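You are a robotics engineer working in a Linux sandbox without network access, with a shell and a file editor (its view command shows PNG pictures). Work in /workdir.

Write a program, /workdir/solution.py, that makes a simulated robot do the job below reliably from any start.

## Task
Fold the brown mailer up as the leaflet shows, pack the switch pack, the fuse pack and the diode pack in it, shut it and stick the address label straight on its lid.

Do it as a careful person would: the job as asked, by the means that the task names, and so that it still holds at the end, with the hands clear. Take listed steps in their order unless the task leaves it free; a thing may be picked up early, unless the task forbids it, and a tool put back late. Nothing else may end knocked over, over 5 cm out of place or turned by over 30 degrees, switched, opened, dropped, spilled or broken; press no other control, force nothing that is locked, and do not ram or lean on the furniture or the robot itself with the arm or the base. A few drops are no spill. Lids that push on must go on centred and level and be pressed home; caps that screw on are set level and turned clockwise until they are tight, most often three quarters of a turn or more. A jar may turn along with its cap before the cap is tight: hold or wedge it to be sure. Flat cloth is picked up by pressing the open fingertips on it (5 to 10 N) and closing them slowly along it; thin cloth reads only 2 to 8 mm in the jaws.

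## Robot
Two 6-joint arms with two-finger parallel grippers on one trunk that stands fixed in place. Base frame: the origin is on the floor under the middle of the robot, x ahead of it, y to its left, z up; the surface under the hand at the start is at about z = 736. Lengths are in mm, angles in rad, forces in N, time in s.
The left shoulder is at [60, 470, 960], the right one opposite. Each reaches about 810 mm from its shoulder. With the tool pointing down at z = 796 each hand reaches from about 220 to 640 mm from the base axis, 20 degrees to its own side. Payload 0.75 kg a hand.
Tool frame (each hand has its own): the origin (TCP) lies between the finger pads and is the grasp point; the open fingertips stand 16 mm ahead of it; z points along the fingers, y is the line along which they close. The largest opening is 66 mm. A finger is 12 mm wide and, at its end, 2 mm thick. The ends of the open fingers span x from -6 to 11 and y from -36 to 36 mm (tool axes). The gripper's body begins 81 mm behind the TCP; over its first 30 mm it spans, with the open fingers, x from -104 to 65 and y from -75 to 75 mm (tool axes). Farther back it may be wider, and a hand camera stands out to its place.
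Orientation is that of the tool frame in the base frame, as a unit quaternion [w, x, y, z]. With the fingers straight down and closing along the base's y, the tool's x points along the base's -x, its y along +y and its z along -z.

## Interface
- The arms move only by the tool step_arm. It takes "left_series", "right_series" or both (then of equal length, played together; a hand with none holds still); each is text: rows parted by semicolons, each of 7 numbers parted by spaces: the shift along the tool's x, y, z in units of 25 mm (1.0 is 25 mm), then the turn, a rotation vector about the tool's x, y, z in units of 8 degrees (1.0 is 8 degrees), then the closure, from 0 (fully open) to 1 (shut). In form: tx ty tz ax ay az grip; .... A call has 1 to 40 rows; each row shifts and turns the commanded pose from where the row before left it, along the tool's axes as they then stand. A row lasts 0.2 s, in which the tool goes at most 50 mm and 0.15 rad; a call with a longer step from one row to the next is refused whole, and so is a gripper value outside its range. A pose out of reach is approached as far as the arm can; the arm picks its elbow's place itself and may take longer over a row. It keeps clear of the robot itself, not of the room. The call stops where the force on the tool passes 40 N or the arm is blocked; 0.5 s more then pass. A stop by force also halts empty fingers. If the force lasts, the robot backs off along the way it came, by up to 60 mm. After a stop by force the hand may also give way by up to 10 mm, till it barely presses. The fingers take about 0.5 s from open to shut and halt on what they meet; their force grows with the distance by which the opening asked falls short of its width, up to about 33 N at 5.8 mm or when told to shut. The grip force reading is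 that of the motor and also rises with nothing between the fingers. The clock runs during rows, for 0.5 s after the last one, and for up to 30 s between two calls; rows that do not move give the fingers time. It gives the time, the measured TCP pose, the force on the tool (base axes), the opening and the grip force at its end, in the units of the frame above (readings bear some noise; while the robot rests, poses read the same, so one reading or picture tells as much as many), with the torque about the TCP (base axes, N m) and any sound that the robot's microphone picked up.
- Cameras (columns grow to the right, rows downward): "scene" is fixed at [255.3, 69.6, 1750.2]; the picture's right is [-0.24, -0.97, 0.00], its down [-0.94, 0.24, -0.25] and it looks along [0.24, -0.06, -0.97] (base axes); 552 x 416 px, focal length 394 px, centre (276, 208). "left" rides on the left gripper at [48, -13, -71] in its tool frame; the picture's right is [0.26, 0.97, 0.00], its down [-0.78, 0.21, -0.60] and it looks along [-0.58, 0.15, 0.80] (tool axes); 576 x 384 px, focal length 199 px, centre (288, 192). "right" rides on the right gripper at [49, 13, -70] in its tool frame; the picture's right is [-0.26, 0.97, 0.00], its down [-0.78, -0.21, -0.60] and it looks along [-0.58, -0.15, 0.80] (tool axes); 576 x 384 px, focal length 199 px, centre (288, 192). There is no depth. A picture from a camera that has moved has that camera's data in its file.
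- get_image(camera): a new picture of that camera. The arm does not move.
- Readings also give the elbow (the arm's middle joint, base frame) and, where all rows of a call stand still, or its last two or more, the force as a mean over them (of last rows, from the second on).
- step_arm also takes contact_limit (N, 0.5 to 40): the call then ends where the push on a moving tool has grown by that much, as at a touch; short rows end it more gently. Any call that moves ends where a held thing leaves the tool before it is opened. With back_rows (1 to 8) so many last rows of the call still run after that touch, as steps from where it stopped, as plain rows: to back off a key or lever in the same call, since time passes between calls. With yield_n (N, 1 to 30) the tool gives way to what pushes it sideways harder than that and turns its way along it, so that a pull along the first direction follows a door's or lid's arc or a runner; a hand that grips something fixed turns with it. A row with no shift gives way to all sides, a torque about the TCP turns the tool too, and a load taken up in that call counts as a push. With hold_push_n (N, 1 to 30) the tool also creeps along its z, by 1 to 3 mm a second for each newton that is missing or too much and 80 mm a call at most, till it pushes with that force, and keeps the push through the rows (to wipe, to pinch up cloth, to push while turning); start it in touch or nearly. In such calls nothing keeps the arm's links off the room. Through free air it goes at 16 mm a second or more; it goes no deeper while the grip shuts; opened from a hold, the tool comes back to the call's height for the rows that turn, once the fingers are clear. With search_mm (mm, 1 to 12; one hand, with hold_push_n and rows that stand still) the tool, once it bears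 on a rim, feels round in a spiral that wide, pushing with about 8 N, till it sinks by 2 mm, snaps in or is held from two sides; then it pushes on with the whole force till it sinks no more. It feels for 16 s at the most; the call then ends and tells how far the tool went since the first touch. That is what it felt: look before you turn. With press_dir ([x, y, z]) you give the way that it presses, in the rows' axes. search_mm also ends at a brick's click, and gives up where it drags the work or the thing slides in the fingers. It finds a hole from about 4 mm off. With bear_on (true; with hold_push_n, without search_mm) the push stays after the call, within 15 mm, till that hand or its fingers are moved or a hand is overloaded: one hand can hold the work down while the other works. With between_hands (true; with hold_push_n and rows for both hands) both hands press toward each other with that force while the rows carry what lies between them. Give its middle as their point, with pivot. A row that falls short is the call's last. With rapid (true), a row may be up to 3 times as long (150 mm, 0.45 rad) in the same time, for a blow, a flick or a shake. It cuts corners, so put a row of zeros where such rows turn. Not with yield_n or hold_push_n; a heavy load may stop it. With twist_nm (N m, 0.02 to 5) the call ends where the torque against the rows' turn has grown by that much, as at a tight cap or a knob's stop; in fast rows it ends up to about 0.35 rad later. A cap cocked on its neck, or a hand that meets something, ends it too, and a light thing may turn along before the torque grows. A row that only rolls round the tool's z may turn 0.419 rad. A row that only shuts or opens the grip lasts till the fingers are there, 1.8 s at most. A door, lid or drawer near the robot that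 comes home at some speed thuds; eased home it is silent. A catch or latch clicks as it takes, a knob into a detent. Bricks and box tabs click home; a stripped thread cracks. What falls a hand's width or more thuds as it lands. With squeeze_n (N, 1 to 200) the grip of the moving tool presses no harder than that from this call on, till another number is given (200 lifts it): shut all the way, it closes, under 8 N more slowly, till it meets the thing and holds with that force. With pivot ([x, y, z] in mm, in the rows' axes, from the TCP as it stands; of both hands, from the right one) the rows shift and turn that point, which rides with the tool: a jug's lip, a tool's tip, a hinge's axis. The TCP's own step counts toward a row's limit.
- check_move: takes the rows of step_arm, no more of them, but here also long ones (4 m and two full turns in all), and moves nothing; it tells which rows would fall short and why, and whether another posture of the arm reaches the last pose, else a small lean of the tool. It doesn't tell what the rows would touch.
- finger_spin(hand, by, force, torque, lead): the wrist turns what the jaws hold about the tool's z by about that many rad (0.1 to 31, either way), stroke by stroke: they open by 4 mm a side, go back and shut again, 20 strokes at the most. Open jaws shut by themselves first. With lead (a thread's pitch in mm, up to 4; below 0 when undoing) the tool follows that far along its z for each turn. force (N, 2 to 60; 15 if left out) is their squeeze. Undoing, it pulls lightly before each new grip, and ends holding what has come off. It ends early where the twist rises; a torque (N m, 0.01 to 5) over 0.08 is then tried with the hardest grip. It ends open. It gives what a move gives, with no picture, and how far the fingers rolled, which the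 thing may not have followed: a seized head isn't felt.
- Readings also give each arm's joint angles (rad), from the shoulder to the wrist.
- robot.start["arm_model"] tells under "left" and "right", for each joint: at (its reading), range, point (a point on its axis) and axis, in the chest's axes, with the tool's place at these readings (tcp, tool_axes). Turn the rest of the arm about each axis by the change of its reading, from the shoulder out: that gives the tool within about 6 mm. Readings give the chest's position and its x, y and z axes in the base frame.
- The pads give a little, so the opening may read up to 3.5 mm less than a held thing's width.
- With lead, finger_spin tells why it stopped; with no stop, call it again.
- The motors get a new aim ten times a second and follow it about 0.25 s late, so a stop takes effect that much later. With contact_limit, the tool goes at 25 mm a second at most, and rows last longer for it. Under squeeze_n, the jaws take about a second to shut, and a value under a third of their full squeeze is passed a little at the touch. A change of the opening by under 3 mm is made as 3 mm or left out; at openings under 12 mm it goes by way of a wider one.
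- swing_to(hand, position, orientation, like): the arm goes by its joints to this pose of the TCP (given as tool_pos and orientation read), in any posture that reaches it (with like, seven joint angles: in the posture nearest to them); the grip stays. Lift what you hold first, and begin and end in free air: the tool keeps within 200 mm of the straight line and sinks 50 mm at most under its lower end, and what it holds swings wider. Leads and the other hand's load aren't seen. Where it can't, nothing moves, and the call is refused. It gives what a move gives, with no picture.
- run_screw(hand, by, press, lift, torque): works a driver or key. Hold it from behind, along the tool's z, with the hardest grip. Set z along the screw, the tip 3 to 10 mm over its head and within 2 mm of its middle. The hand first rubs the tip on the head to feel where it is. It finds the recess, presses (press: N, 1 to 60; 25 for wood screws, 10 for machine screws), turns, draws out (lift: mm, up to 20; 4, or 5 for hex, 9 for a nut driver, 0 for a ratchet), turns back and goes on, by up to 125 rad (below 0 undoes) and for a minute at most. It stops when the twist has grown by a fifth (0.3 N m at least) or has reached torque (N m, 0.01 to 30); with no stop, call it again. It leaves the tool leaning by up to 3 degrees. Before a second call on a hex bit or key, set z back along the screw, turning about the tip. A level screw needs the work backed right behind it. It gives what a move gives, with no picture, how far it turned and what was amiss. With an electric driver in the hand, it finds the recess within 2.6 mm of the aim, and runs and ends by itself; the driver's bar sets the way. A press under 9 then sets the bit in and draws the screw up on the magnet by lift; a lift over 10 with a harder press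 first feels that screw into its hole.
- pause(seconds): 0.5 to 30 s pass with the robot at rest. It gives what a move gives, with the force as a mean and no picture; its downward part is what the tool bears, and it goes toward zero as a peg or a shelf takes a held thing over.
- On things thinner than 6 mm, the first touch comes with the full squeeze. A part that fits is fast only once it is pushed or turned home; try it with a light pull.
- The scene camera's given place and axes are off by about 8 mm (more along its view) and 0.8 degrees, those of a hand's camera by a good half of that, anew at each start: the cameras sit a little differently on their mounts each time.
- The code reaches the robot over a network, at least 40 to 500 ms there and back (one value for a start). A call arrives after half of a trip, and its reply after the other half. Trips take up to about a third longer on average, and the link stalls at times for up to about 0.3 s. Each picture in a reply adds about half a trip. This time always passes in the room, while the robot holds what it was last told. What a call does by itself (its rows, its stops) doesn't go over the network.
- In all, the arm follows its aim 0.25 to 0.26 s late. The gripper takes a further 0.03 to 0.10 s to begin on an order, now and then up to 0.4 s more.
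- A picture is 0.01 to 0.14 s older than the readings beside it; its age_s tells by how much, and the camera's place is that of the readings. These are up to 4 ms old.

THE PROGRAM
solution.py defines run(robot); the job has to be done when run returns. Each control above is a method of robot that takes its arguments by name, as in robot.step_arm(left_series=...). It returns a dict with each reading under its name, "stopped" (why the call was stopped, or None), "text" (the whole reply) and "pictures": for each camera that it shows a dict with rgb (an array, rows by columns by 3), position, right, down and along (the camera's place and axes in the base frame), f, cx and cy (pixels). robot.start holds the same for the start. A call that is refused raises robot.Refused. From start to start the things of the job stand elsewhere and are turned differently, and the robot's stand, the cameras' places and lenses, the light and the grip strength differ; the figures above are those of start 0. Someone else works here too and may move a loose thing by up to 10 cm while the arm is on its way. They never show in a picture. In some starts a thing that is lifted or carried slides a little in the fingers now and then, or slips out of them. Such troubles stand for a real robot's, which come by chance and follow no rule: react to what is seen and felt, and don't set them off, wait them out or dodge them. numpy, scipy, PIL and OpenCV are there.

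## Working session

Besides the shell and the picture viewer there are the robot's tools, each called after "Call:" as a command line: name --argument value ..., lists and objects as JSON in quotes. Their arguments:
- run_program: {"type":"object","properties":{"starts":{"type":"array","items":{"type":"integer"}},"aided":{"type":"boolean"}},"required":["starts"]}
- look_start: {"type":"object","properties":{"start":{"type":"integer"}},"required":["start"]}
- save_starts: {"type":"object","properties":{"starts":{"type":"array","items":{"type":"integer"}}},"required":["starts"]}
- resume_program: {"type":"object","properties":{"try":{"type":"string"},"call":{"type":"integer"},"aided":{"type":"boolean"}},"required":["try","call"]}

Start 0 reads:
time: 0.0
left_tool_pos: [311.0, 168.9, 1046.2]
left_orientation: [-0.005, 0.001, 1.0, 0.004]
left_wrist_force: [0.4, 0.0, -0.3]
left_ft_torque: [-0.03, -0.03, -0.03]
left_gripper_width: 66.1
left_grip_force: 0.1
left_joint angles: [0.874, 0.12, 0.0, 1.468, 0.002, 1.569, 0.873]
left_elbow: [121.0, 397.1, 1251.2]
right_tool_pos: [279.0, -79.6, 1049.3]
right_orientation: [-0.004, -0.001, 1.0, -0.007]
right_wrist_force: [-0.6, -0.4, 0.5]
right_ft_torque: [0.03, -0.01, 0.0]
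right_gripper_width: 66.1
right_grip_force: 0.1
right_joint angles: [1.059, 0.323, 0.0, 1.169, 0.0, 1.665, 1.058]
right_elbow: [134.1, -338.2, 1226.0]
chest position: [0.1, 0.1, 960.1]
chest axes: [[1.0, 0.0001, 0.0], [-0.0001, 1.0, 0.0], [0.0, 0.0, 1.0]]
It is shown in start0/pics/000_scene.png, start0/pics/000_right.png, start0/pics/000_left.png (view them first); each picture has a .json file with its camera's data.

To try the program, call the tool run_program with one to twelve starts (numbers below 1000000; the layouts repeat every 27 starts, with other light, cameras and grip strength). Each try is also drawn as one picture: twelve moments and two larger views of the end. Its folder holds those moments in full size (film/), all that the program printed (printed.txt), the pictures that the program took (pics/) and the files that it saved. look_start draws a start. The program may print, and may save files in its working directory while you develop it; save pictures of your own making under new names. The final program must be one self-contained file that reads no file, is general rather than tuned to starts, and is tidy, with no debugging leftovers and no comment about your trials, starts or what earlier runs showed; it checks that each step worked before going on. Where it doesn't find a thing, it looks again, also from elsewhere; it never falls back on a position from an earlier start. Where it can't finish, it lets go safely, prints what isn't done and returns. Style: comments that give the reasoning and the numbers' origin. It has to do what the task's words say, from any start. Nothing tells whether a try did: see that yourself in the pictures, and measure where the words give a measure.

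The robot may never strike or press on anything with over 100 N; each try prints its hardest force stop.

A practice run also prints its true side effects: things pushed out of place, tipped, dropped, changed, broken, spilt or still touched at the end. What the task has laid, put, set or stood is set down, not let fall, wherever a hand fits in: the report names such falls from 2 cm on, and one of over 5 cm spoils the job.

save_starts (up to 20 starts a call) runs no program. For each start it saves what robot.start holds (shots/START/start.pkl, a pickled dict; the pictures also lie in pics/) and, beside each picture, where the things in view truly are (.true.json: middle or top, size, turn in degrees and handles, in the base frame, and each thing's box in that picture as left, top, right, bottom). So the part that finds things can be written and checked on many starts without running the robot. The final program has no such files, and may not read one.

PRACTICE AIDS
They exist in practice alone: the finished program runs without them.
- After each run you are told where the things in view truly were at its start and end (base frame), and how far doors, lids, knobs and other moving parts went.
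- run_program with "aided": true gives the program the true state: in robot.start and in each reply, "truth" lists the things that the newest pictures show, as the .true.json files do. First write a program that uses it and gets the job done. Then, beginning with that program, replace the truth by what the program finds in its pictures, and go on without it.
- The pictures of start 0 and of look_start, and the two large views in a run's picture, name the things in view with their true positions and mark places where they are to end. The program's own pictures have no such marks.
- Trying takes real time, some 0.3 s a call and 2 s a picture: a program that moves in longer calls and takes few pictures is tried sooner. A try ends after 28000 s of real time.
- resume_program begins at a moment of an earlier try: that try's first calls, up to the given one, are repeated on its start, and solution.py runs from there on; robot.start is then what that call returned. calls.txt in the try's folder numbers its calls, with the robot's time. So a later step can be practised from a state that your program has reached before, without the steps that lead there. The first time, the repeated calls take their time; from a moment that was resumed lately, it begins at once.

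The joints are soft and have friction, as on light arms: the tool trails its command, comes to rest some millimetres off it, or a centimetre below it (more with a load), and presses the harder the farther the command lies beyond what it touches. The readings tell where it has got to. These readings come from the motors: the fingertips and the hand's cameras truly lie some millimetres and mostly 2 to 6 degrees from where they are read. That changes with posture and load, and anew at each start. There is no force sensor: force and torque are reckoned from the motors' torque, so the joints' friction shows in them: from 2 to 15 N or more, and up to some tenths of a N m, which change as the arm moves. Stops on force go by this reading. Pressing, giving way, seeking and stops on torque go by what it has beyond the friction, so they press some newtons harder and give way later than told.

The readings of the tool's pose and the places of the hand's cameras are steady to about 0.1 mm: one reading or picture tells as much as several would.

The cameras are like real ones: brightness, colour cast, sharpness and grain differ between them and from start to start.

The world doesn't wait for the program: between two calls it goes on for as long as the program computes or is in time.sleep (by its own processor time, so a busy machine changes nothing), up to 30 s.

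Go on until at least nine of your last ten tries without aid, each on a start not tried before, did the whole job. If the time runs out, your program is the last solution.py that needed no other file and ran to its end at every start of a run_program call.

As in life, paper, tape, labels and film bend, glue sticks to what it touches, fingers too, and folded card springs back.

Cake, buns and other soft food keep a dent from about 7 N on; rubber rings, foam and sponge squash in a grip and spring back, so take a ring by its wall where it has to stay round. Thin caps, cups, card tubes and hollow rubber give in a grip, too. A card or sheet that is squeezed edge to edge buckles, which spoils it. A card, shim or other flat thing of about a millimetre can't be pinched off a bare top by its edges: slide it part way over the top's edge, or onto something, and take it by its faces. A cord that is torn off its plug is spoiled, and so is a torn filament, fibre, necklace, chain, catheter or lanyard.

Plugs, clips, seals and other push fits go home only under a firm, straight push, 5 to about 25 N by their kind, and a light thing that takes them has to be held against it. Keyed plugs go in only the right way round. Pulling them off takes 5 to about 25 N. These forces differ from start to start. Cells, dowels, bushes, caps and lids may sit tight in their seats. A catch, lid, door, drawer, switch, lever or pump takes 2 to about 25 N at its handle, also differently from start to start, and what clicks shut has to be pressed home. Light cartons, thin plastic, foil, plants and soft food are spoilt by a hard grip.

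```bash
cd /workdir; ls -laR . | head -50; cat start0/pics/*.json; nproc; free -g; python3 -V
```

```text
.:
total 16
drwxr-xr-x  4 agent agent 4096 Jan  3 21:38 .
drwxr-xr-x 22 root  root  4096 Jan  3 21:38 ..
drwxr-xr-x  2 agent agent 4096 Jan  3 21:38 pics
drwxr-xr-x  3 agent agent 4096 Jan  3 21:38 start0

./pics:
total 8
drwxr-xr-x 2 agent agent 4096 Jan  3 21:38 .
drwxr-xr-x 4 agent agent 4096 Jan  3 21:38 ..

./start0:
total 12
drwxr-xr-x 3 agent agent 4096 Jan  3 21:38 .
drwxr-xr-x 4 agent agent 4096 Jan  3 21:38 ..
drwxr-xr-x 2 agent agent 4096 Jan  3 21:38 pics

./start0/pics:
total 1036
drwxr-xr-x 2 agent agent   4096 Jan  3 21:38 .
drwxr-xr-x 3 agent agent   4096 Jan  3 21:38 ..
-rw-r--r-- 1 agent agent    196 Jan  1  1970 000_left.json
-rw-r--r-- 1 agent agent 345592 Jan  1  1970 000_left.png
-rw-r--r-- 1 agent agent    197 Jan  1  1970 000_right.json
-rw-r--r-- 1 agent agent 353434 Jan  1  1970 000_right.png
-rw-r--r-- 1 agent agent    195 Jan  1  1970 000_scene.json
-rw-r--r-- 1 agent agent 334991 Jan  1  1970 000_scene.png
{"position": [264.4, 154.9, 1117.9], "right": [-0.2554, 0.9668, 0.0111], "down": [0.7813, 0.1997, 0.5914], "along": [0.5694, 0.1597, -0.8063], "f": 199.0, "cx": 288.0, "cy": 192.0, "age_s": 0.075}{"position": [229.9, -65.0, 1119.7], "right": [0.2544, 0.9669, -0.016], "down": [0.7797, -0.1952, 0.5949], "along": [0.5721, -0.1638, -0.8037], "f": 199.0, "cx": 288.0, "cy": 192.0, "age_s": 0.064}{"position": [255.3, 69.6, 1750.2], "right": [-0.2441, -0.9697, 0.0], "down": [-0.9385, 0.2363, -0.2517], "along": [0.244, -0.0614, -0.9678], "f": 394.5, "cx": 276.0, "cy": 208.0, "age_s": 0.079}2
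               total        used        free      shared  buff/cache   available
Mem:               3           0           3           0           0           3
Swap:              0           0           0
Python 3.13.15
```

View /workdir/start0/pics/000_scene.png

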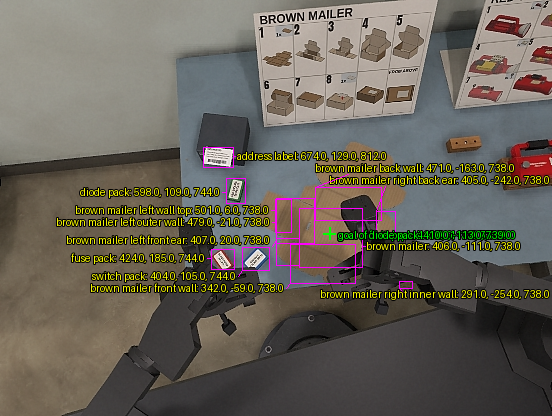

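View /workdir/start0/pics/000_right.png

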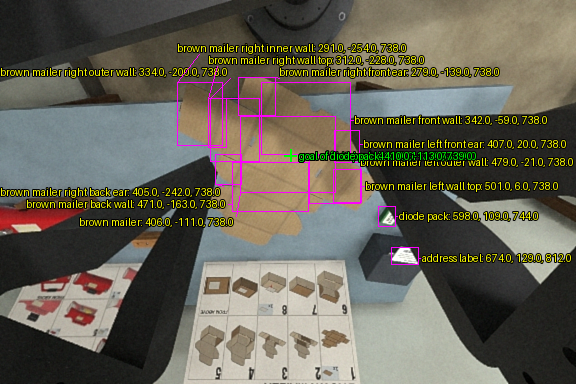

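View /workdir/start0/pics/000_left.png

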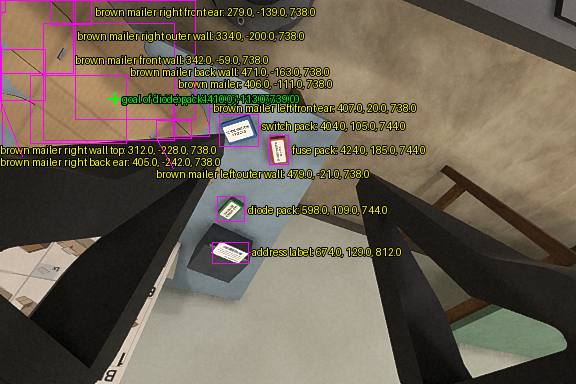

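Call:
save_starts --starts '[0,1,2,3,4,5,6,7,8,9,10,11,12,13,14,15,16,17,18,19]'

```text
shots/0: start.pkl, pics/000_scene.true.json, pics/000_right.true.json, pics/000_left.true.json
shots/1: start.pkl, pics/000_scene.true.json, pics/000_right.true.json, pics/000_left.true.json
shots/2: start.pkl, pics/000_scene.true.json, pics/000_right.true.json, pics/000_left.true.json
shots/3: start.pkl, pics/000_scene.true.json, pics/000_right.true.json, pics/000_left.true.json
shots/4: start.pkl, pics/000_scene.true.json, pics/000_right.true.json, pics/000_left.true.json
shots/5: start.pkl, pics/000_scene.true.json, pics/000_right.true.json, pics/000_left.true.json
shots/6: start.pkl, pics/000_scene.true.json, pics/000_right.true.json, pics/000_left.true.json
shots/7: start.pkl, pics/000_scene.true.json, pics/000_right.true.json, pics/000_left.true.json
shots/8: start.pkl, pics/000_scene.true.json, pics/000_right.true.json, pics/000_left.true.json
shots/9: start.pkl, pics/000_scene.true.json, pics/000_right.true.json, pics/000_left.true.json
shots/10: start.pkl, pics/000_scene.true.json, pics/000_right.true.json, pics/000_left.true.json
shots/11: start.pkl, pics/000_scene.true.json, pics/000_right.true.json, pics/000_left.true.json
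shots/12: start.pkl, pics/000_scene.true.json, pics/000_right.true.json, pics/000_left.true.json
shots/13: start.pkl, pics/000_scene.true.json, pics/000_right.true.json, pics/000_left.true.json
shots/14: start.pkl, pics/000_scene.true.json, pics/000_right.true.json, pics/000_left.true.json
shots/15: start.pkl, pics/000_scene.true.json, pics/000_right.true.json, pics/000_left.true.json
shots/16: start.pkl, pics/000_scene.true.json, pics/000_right.true.json, pics/000_left.true.json
shots/17: start.pkl, pics/000_scene.true.json, pics/000_right.true.json, pics/000_left.true.json
shots/18: start.pkl, pics/000_scene.true.json, pics/000_right.true.json, pics/000_left.true.json
shots/19: start.pkl, pics/000_scene.true.json, pics/000_right.true.json, pics/000_left.true.json
```

Call:
save_starts --starts '[20,21,22,23,24,25,26]'

```text
shots/20: start.pkl, pics/000_scene.true.json, pics/000_right.true.json, pics/000_left.true.json
shots/21: start.pkl, pics/000_scene.true.json, pics/000_right.true.json, pics/000_left.true.json
shots/22: start.pkl, pics/000_scene.true.json, pics/000_right.true.json, pics/000_left.true.json
shots/23: start.pkl, pics/000_scene.true.json, pics/000_right.true.json, pics/000_left.true.json
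shots/24: start.pkl, pics/000_scene.true.json, pics/000_right.true.json, pics/000_left.true.json
shots/25: start.pkl, pics/000_scene.true.json, pics/000_right.true.json, pics/000_left.true.json
shots/26: start.pkl, pics/000_scene.true.json, pics/000_right.true.json, pics/000_left.true.json
```

```bash
cd /workdir; ls shots/0/pics; python3 -c "
import json,pickle
for c in ['scene','right','left']:
    d=json.load(open(f'shots/0/pics/000_{c}.true.json'))
    print(c,type(d))
    for t in (d if isinstance(d,list) else d.items()): print(t)
s=pickle.load(open('shots/0/start.pkl','rb'))
for k,v in s.items():
    if k!='pictures': print(k,':',v)
print({k:{a:(b if a!='rgb' else b.shape) for a,b in v.items()} for k,v in s['pictures'].items()})
"; pip list 2>/dev/null
```

```text
000_left.json
000_left.png
000_left.true.json
000_right.json
000_right.png
000_right.true.json
000_scene.json
000_scene.png
000_scene.true.json
scene <class 'dict'>
('time_s', 0.0)
('things', [{'name': 'brown mailer', 'centre': [406.0, -111.0, 738.0], 'size': [166.0, 103.0, 3.0], 'yaw': -129.0, 'tilt': 0, 'foot_top_z': [736.0, 739.0], 'box': [299, 208, 362, 267]}, {'name': 'switch pack', 'centre': [404.0, 105.0, 744.0], 'size': [56.0, 40.0, 16.0], 'yaw': 122.0, 'tilt': 0, 'foot_top_z': [736.0, 752.0], 'box': [242, 247, 269, 270]}, {'name': 'brown mailer inside', 'top': [410.0, -113.0, 739.0], 'size': [122.0, 76.0], 'yaw': -129.0}, {'name': 'fuse pack', 'centre': [424.0, 185.0, 744.0], 'size': [52.0, 32.0, 16.0], 'yaw': -158.0, 'tilt': 0, 'foot_top_z': [736.0, 752.0], 'box': [211, 249, 234, 269]}, {'name': 'diode pack', 'centre': [598.0, 109.0, 744.0], 'size': [58.0, 36.0, 16.0], 'yaw': -28.0, 'tilt': 0, 'foot_top_z': [736.0, 752.0], 'box': [226, 178, 245, 203]}, {'name': 'address label', 'centre': [674.0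, 129.0, 812.0], 'size': [70.0, 46.0, 0.0], 'yaw': -113.0, 'tilt': 0, 'foot_top_z': [811.0, 812.0], 'box': [203, 147, 233, 167]}, {'name': 'brown mailer right front ear', 'centre': [279.0, -139.0, 738.0], 'handles': [[271.0, -155.0, 738.0]], 'moves': 'turns', 'axis': [-0.78, 0.63, 0.0], 'pivot': [291.0, -120.0, 738.0], 'now': -0.0, 'shut_open': [90.0, 0.0]}, {'name': 'brown mailer front wall', 'centre': [342.0, -59.0, 738.0], 'moves': 'turns', 'axis': [0.63, 0.78, 0.0], 'pivot': [366.0, -79.0, 738.0], 'now': 0.0, 'shut_open': [90.0, 0.0], 'box': [290, 244, 355, 283]}, {'name': 'brown mailer right outer wall', 'centre': [334.0, -200.0, 738.0], 'moves': 'turns', 'axis': [-0.78, 0.63, 0.0], 'pivot': [354.0, -176.0, 738.0], 'now': -0.0, 'shut_open': [90.0, 0.0]}, {'name': 'brown mailer right wall top', 'centre': [312.0, -228.0, 738.0], 'moves': 'turns', 'axis': [-0.78, 0.63, 0.0], 'pivot': [314.0, -225.0, 738.0], 'now': -0.0, 'shut_open': [90.0, 0.0]}, {'name': 'brown mailer left front ear', 'centre': [407.0, 20.0, 738.0], 'handles': [[421.0, 31.0, 738.0]], 'moves': 'turns', 'axis': [0.78, -0.63, 0.0], 'pivot': [391.0, 4.0, 738.0], 'now': -0.0, 'shut_open': [90.0, 0.0], 'box': [276, 238, 299, 265]}, {'name': 'brown mailer right inner wall', 'centre': [291.0, -254.0, 738.0], 'handles': [[276.0, -272.0, 738.0]], 'moves': 'turns', 'axis': [-0.78, 0.63, 0.0], 'pivot': [310.0, -230.0, 738.0], 'now': -0.0, 'shut_open': [90.0, 0.0], 'box': [399, 281, 412, 288]}, {'name': 'brown mailer right back ear', 'centre': [405.0, -242.0, 738.0], 'handles': [[392.0, -253.0, 738.0]], 'moves': 'turns', 'axis': [-0.78, 0.63, 0.0], 'pivot': [421.0, -226.0, 738.0], 'now': 0.0, 'shut_open': [90.0, 0.0], 'box': [376, 211, 395, 236]}, {'name': 'brown mailer back wall', 'centre': [471.0, -163.0, 738.0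], 'moves': 'turns', 'axis': [-0.63, -0.78, 0.0], 'pivot': [446.0, -143.0, 738.0], 'now': -0.0, 'shut_open': [90.0, 0.0], 'box': [315, 187, 381, 220]}, {'name': 'brown mailer left outer wall', 'centre': [479.0, -21.0, 738.0], 'moves': 'turns', 'axis': [0.78, -0.63, 0.0], 'pivot': [459.0, -46.0, 738.0], 'now': -0.0, 'shut_open': [90.0, 0.0], 'box': [276, 198, 314, 243]}, {'name': 'brown mailer left wall top', 'centre': [501.0, 6.0, 738.0], 'moves': 'turns', 'axis': [0.78, -0.63, 0.0], 'pivot': [498.0, 3.0, 738.0], 'now': -0.0, 'shut_open': [90.0, 0.0], 'box': [275, 199, 291, 232]}])
right <class 'dict'>
('time_s', 0.0)
('things', [{'name': 'brown mailer', 'centre': [406.0, -111.0, 738.0], 'size': [166.0, 103.0, 3.0], 'yaw': -129.0, 'tilt': 0, 'foot_top_z': [736.0, 739.0], 'box': [240, 116, 335, 192]}, {'name': 'switch pack', 'centre': [404.0, 105.0, 744.0], 'size': [56.0, 40.0, 16.0], 'yaw': 122.0, 'tilt': 0, 'foot_top_z': [736.0, 752.0]}, {'name': 'brown mailer inside', 'top': [410.0, -113.0, 739.0], 'size': [122.0, 76.0], 'yaw': -129.0}, {'name': 'fuse pack', 'centre': [424.0, 185.0, 744.0], 'size': [52.0, 32.0, 16.0], 'yaw': -158.0, 'tilt': 0, 'foot_top_z': [736.0, 752.0]}, {'name': 'diode pack', 'centre': [598.0, 109.0, 744.0], 'size': [58.0, 36.0, 16.0], 'yaw': -28.0, 'tilt': 0, 'foot_top_z': [736.0, 752.0], 'box': [378, 206, 395, 226]}, {'name': 'address label', 'centre': [674.0, 129.0, 812.0], 'size': [70.0, 46.0, 0.0], 'yaw': -113.0, 'tilt': 0, 'foot_top_z': [811.0, 812.0], 'box': [391, 247, 418, 264]}, {'name': 'brown mailer right front ear', 'centre': [279.0, -139.0, 738.0], 'handles': [[271.0, -155.0, 738.0]], 'moves': 'turns', 'axis': [-0.78, 0.63, 0.0], 'pivot': [291.0, -120.0, 738.0], 'now': -0.0, 'shut_open': [90.0, 0.0], 'box': [238, 77, 275, 115]}, {'name':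 'brown mailer front wall', 'centre': [342.0, -59.0, 738.0], 'moves': 'turns', 'axis': [0.63, 0.78, 0.0], 'pivot': [366.0, -79.0, 738.0], 'now': 0.0, 'shut_open': [90.0, 0.0], 'box': [261, 82, 350, 154]}, {'name': 'brown mailer right outer wall', 'centre': [334.0, -200.0, 738.0], 'moves': 'turns', 'axis': [-0.78, 0.63, 0.0], 'pivot': [354.0, -176.0, 738.0], 'now': -0.0, 'shut_open': [90.0, 0.0], 'box': [210, 98, 259, 161]}, {'name': 'brown mailer right wall top', 'centre': [312.0, -228.0, 738.0], 'moves': 'turns', 'axis': [-0.78, 0.63, 0.0], 'pivot': [314.0, -225.0, 738.0], 'now': -0.0, 'shut_open': [90.0, 0.0], 'box': [208, 98, 226, 147]}, {'name': 'brown mailer left front ear', 'centre': [407.0, 20.0, 738.0], 'handles': [[421.0, 31.0, 738.0]], 'moves': 'turns', 'axis': [0.78, -0.63, 0.0], 'pivot': [391.0, 4.0, 738.0], 'now': -0.0, 'shut_open': [90.0, 0.0], 'box': [334, 130, 359, 162]}, {'name': 'brown mailer right inner wall', 'centre': [291.0, -254.0, 738.0], 'handles': [[276.0, -272.0, 738.0]], 'moves': 'turns', 'axis': [-0.78, 0.63, 0.0], 'pivot': [310.0, -230.0, 738.0], 'now': -0.0, 'shut_open': [90.0, 0.0], 'box': [177, 82, 222, 145]}, {'name': 'brown mailer right back ear', 'centre': [405.0, -242.0, 738.0], 'handles': [[392.0, -253.0, 738.0]], 'moves': 'turns', 'axis': [-0.78, 0.63, 0.0], 'pivot': [421.0, -226.0, 738.0], 'now': 0.0, 'shut_open': [90.0, 0.0], 'box': [215, 154, 241, 184]}, {'name': 'brown mailer back wall', 'centre': [471.0, -163.0, 738.0], 'moves': 'turns', 'axis': [-0.63, -0.78, 0.0], 'pivot': [446.0, -143.0, 738.0], 'now': -0.0, 'shut_open': [90.0, 0.0], 'box': [232, 162, 308, 211]}, {'name': 'brown mailer left outer wall', 'centre': [479.0, -21.0, 738.0], 'moves': 'turns', 'axis': [0.78, -0.63, 0.0], 'pivot': [459.0, -46.0, 738.0], 'now': -0.0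, 'shut_open': [90.0, 0.0], 'box': [309, 155, 360, 203]}, {'name': 'brown mailer left wall top', 'centre': [501.0, 6.0, 738.0], 'moves': 'turns', 'axis': [0.78, -0.63, 0.0], 'pivot': [498.0, 3.0, 738.0], 'now': -0.0, 'shut_open': [90.0, 0.0], 'box': [333, 169, 361, 202]}])
left <class 'dict'>
('time_s', 0.0)
('things', [{'name': 'brown mailer', 'centre': [406.0, -111.0, 738.0], 'size': [166.0, 103.0, 3.0], 'yaw': -129.0, 'tilt': 0, 'foot_top_z': [736.0, 739.0], 'box': [43, 23, 174, 140]}, {'name': 'switch pack', 'centre': [404.0, 105.0, 744.0], 'size': [56.0, 40.0, 16.0], 'yaw': 122.0, 'tilt': 0, 'foot_top_z': [736.0, 752.0], 'box': [219, 114, 258, 146]}, {'name': 'brown mailer inside', 'top': [410.0, -113.0, 739.0], 'size': [122.0, 76.0], 'yaw': -129.0}, {'name': 'fuse pack', 'centre': [424.0, 185.0, 744.0], 'size': [52.0, 32.0, 16.0], 'yaw': -158.0, 'tilt': 0, 'foot_top_z': [736.0, 752.0], 'box': [269, 135, 288, 164]}, {'name': 'diode pack', 'centre': [598.0, 109.0, 744.0], 'size': [58.0, 36.0, 16.0], 'yaw': -28.0, 'tilt': 0, 'foot_top_z': [736.0, 752.0], 'box': [217, 196, 244, 221]}, {'name': 'address label', 'centre': [674.0, 129.0, 812.0], 'size': [70.0, 46.0, 0.0], 'yaw': -113.0, 'tilt': 0, 'foot_top_z': [811.0, 812.0], 'box': [212, 242, 248, 263]}, {'name': 'brown mailer right front ear', 'centre': [279.0, -139.0, 738.0], 'handles': [[271.0, -155.0, 738.0]], 'moves': 'turns', 'axis': [-0.78, 0.63, 0.0], 'pivot': [291.0, -120.0, 738.0], 'now': -0.0, 'shut_open': [90.0, 0.0], 'box': [51, 0, 91, 24]}, {'name': 'brown mailer front wall', 'centre': [342.0, -59.0, 738.0], 'moves': 'turns', 'axis': [0.63, 0.78, 0.0], 'pivot': [366.0, -79.0, 738.0], 'now': 0.0, 'shut_open': [90.0, 0.0], 'box': [75, 0, 195, 119]}, {'name': 'brown mailer right outer wall', 'centre': [334.0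, -200.0, 738.0], 'moves': 'turns', 'axis': [-0.78, 0.63, 0.0], 'pivot': [354.0, -176.0, 738.0], 'now': -0.0, 'shut_open': [90.0, 0.0], 'box': [0, 0, 73, 73]}, {'name': 'brown mailer right wall top', 'centre': [312.0, -228.0, 738.0], 'moves': 'turns', 'axis': [-0.78, 0.63, 0.0], 'pivot': [314.0, -225.0, 738.0], 'now': -0.0, 'shut_open': [90.0, 0.0], 'box': [0, 0, 5, 12]}, {'name': 'brown mailer left front ear', 'centre': [407.0, 20.0, 738.0], 'handles': [[421.0, 31.0, 738.0]], 'moves': 'turns', 'axis': [0.78, -0.63, 0.0], 'pivot': [391.0, 4.0, 738.0], 'now': -0.0, 'shut_open': [90.0, 0.0], 'box': [173, 98, 209, 136]}, {'name': 'brown mailer right inner wall', 'centre': [291.0, -254.0, 738.0], 'handles': [[276.0, -272.0, 738.0]], 'moves': 'turns', 'axis': [-0.78, 0.63, 0.0], 'pivot': [310.0, -230.0, 738.0], 'now': -0.0, 'shut_open': [90.0, 0.0]}, {'name': 'brown mailer right back ear', 'centre': [405.0, -242.0, 738.0], 'handles': [[392.0, -253.0, 738.0]], 'moves': 'turns', 'axis': [-0.78, 0.63, 0.0], 'pivot': [421.0, -226.0, 738.0], 'now': 0.0, 'shut_open': [90.0, 0.0], 'box': [0, 49, 45, 100]}, {'name': 'brown mailer back wall', 'centre': [471.0, -163.0, 738.0], 'moves': 'turns', 'axis': [-0.63, -0.78, 0.0], 'pivot': [446.0, -143.0, 738.0], 'now': -0.0, 'shut_open': [90.0, 0.0], 'box': [30, 75, 126, 143]}, {'name': 'brown mailer left outer wall', 'centre': [479.0, -21.0, 738.0], 'moves': 'turns', 'axis': [0.78, -0.63, 0.0], 'pivot': [459.0, -46.0, 738.0], 'now': -0.0, 'shut_open': [90.0, 0.0], 'box': [156, 120, 191, 138]}, {'name': 'brown mailer left wall top', 'centre': [501.0, 6.0, 738.0], 'moves': 'turns', 'axis': [0.78, -0.63, 0.0], 'pivot': [498.0, 3.0, 738.0], 'now': -0.0, 'shut_open': [90.0, 0.0]}])
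stopped : None
text : time: 0.0
left_tool_pos: [311.0, 168.9, 1046.2]
left_orientation: [-0.005, 0.001, 1.0, 0.004]
left_wrist_force: [0.4, 0.0, -0.3]
left_ft_torque: [-0.03, -0.03, -0.03]
left_gripper_width: 66.1
left_grip_force: 0.1
left_joint angles: [0.874, 0.12, 0.0, 1.468, 0.002, 1.569, 0.873]
left_elbow: [121.0, 397.1, 1251.2]
right_tool_pos: [279.0, -79.6, 1049.3]
right_orientation: [-0.004, -0.001, 1.0, -0.007]
right_wrist_force: [-0.6, -0.4, 0.5]
right_ft_torque: [0.03, -0.01, 0.0]
right_gripper_width: 66.1
right_grip_force: 0.1
right_joint angles: [1.059, 0.323, 0.0, 1.169, 0.0, 1.665, 1.058]
right_elbow: [134.1, -338.2, 1226.0]
chest position: [0.1, 0.1, 960.1]
chest axes: [[1.0, 0.0001, 0.0], [-0.0001, 1.0, 0.0], [0.0, 0.0, 1.0]]
time : 0.0
left_tool_pos : [311.0, 168.9, 1046.2]
left_orientation : [-0.005, 0.001, 1.0, 0.004]
left_wrist_force : [0.4, 0.0, -0.3]
left_ft_torque : [-0.03, -0.03, -0.03]
left_gripper_width : 66.1
left_grip_force : 0.1
left_joint angles : [0.874, 0.12, 0.0, 1.468, 0.002, 1.569, 0.873]
left_elbow : [121.0, 397.1, 1251.2]
right_tool_pos : [279.0, -79.6, 1049.3]
right_orientation : [-0.004, -0.001, 1.0, -0.007]
right_wrist_force : [-0.6, -0.4, 0.5]
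right_ft_torque : [0.03, -0.01, 0.0]
right_gripper_width : 66.1
right_grip_force : 0.1
right_joint angles : [1.059, 0.323, 0.0, 1.169, 0.0, 1.665, 1.058]
right_elbow : [134.1, -338.2, 1226.0]
chest position : [0.1, 0.1, 960.1]
chest axes : [[1.0, 0.0001, 0.0], [-0.0001, 1.0, 0.0], [0.0, 0.0, 1.0]]
arm_model : {'left': {'at': [0.87493, 0.11973, 0.00017, 1.4673, 0.00192, 1.5687, 0.87301], 'range': [[-3.05433, 3.05433], [-1.81514, 1.22173], [0.0, 0.0], [0.03491, 3.10669], [-3.05433, 3.05433], [-1.8326, 2.19911], [-3.05433, 3.05433]], 'point': [[60.0, 470.0, -48.0], [60.0, 470.0, 0.0], [60.0, 470.0, 0.0], [120.9, 397.1, 290.7], [249.1, 243.6, 287.5], [313.1, 166.9, 285.9], [312.0, 167.9, 181.2]], 'axis': [[0.0, 0.0, -1.0], [0.7675, 0.641, 0.0], [0.0, 0.0, 0.0], [0.7675, 0.641, 0.0], [-0.6409, 0.7674, 0.0162], [0.7675, 0.641, -0.0019], [0.0105, -0.0096, 0.9999]], 'slides': [False, False, False, False, False, False, False], 'tcp': [311.1, 168.8, 86.2], 'tool_axes': [[-1.0, 0.001, 0.0097], [0.0011, 1.0, 0.0096], [-0.0097, 0.0096, -0.9999]]}, 'right': {'at': [1.06011, 0.32289, 0.00017, 1.17024, -0.00052, 1.66504, 1.05819], 'range': [[-3.05433, 3.05433], [-1.81514, 1.22173], [0.0, 0.0], [0.03491, 3.10669], [-3.05433, 3.05433], [-1.8326, 2.19911], [-3.05433, 3.05433]], 'point': [[60.0, -470.0, -48.1], [60.0, -470.0, 0.0], [60.0, -470.0, 0.0], [134.1, -337.7, 265.6], [231.6, -163.8, 281.2], [280.3, -76.8, 288.9], [279.5, -78.3, 184.2]], 'axis': [[0.0, 0.0, 1.0], [-0.8724, 0.4888, 0.0], [0.0, 0.0, 0.0], [-0.8724, 0.4888, 0.0], [0.4873, 0.8697, 0.0777], [-0.8724, 0.4889, -0.0005], [-0.0076, -0.0145, -0.9999]], 'slides': [False, False, False, False, False, False, False], 'tcp': [278.9, -79.7, 89.2], 'tool_axes': [[-1.0, -0.0009, 0.0068], [-0.001, 0.9999, -0.0145], [-0.0068, -0.0145, -0.9999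]]}}
{'scene': {'position': array([ 255.3,   69.6, 1750.2]), 'right': array([-0.2441, -0.9697,  0.    ]), 'down': array([-0.9385,  0.2363, -0.2517]), 'along': array([ 0.244 , -0.0614, -0.9678]), 'f': 394.5, 'cx': 276.0, 'cy': 208.0, 'age_s': 0.079, 'rgb': (416, 552, 3)}, 'right': {'position': array([ 229.9,  -65. , 1119.7]), 'right': array([ 0.2544,  0.9669, -0.016 ]), 'down': array([ 0.7797, -0.1952,  0.5949]), 'along': array([ 0.5721, -0.1638, -0.8037]), 'f': 199.0, 'cx': 288.0, 'cy': 192.0, 'age_s': 0.064, 'rgb': (384, 576, 3)}, 'left': {'position': array([ 264.4,  154.9, 1117.9]), 'right': array([-0.2554,  0.9668,  0.0111]), 'down': array([0.7813, 0.1997, 0.5914]), 'along': array([ 0.5694,  0.1597, -0.8063]), 'f': 199.0, 'cx': 288.0, 'cy': 192.0, 'age_s': 0.075, 'rgb': (384, 576, 3)}}
```

```bash
cd /workdir; mkdir -p v; python3 -c "
from PIL import Image
for k in range(3):
    W=Image.new('RGB',(552*3,416*3))
    for i in range(9):
        W.paste(Image.open(f'shots/{k*9+i}/pics/000_scene.png'),(552*(i%3),416*(i//3)))
    W.save(f'v/all{k}.png')
im=Image.open('shots/0/pics/000_scene.png').crop((240,0,450,135)).resize((1680,1080),Image.LANCZOS); im.save('v/leaf.png')
"
```

```text
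(no output)
```

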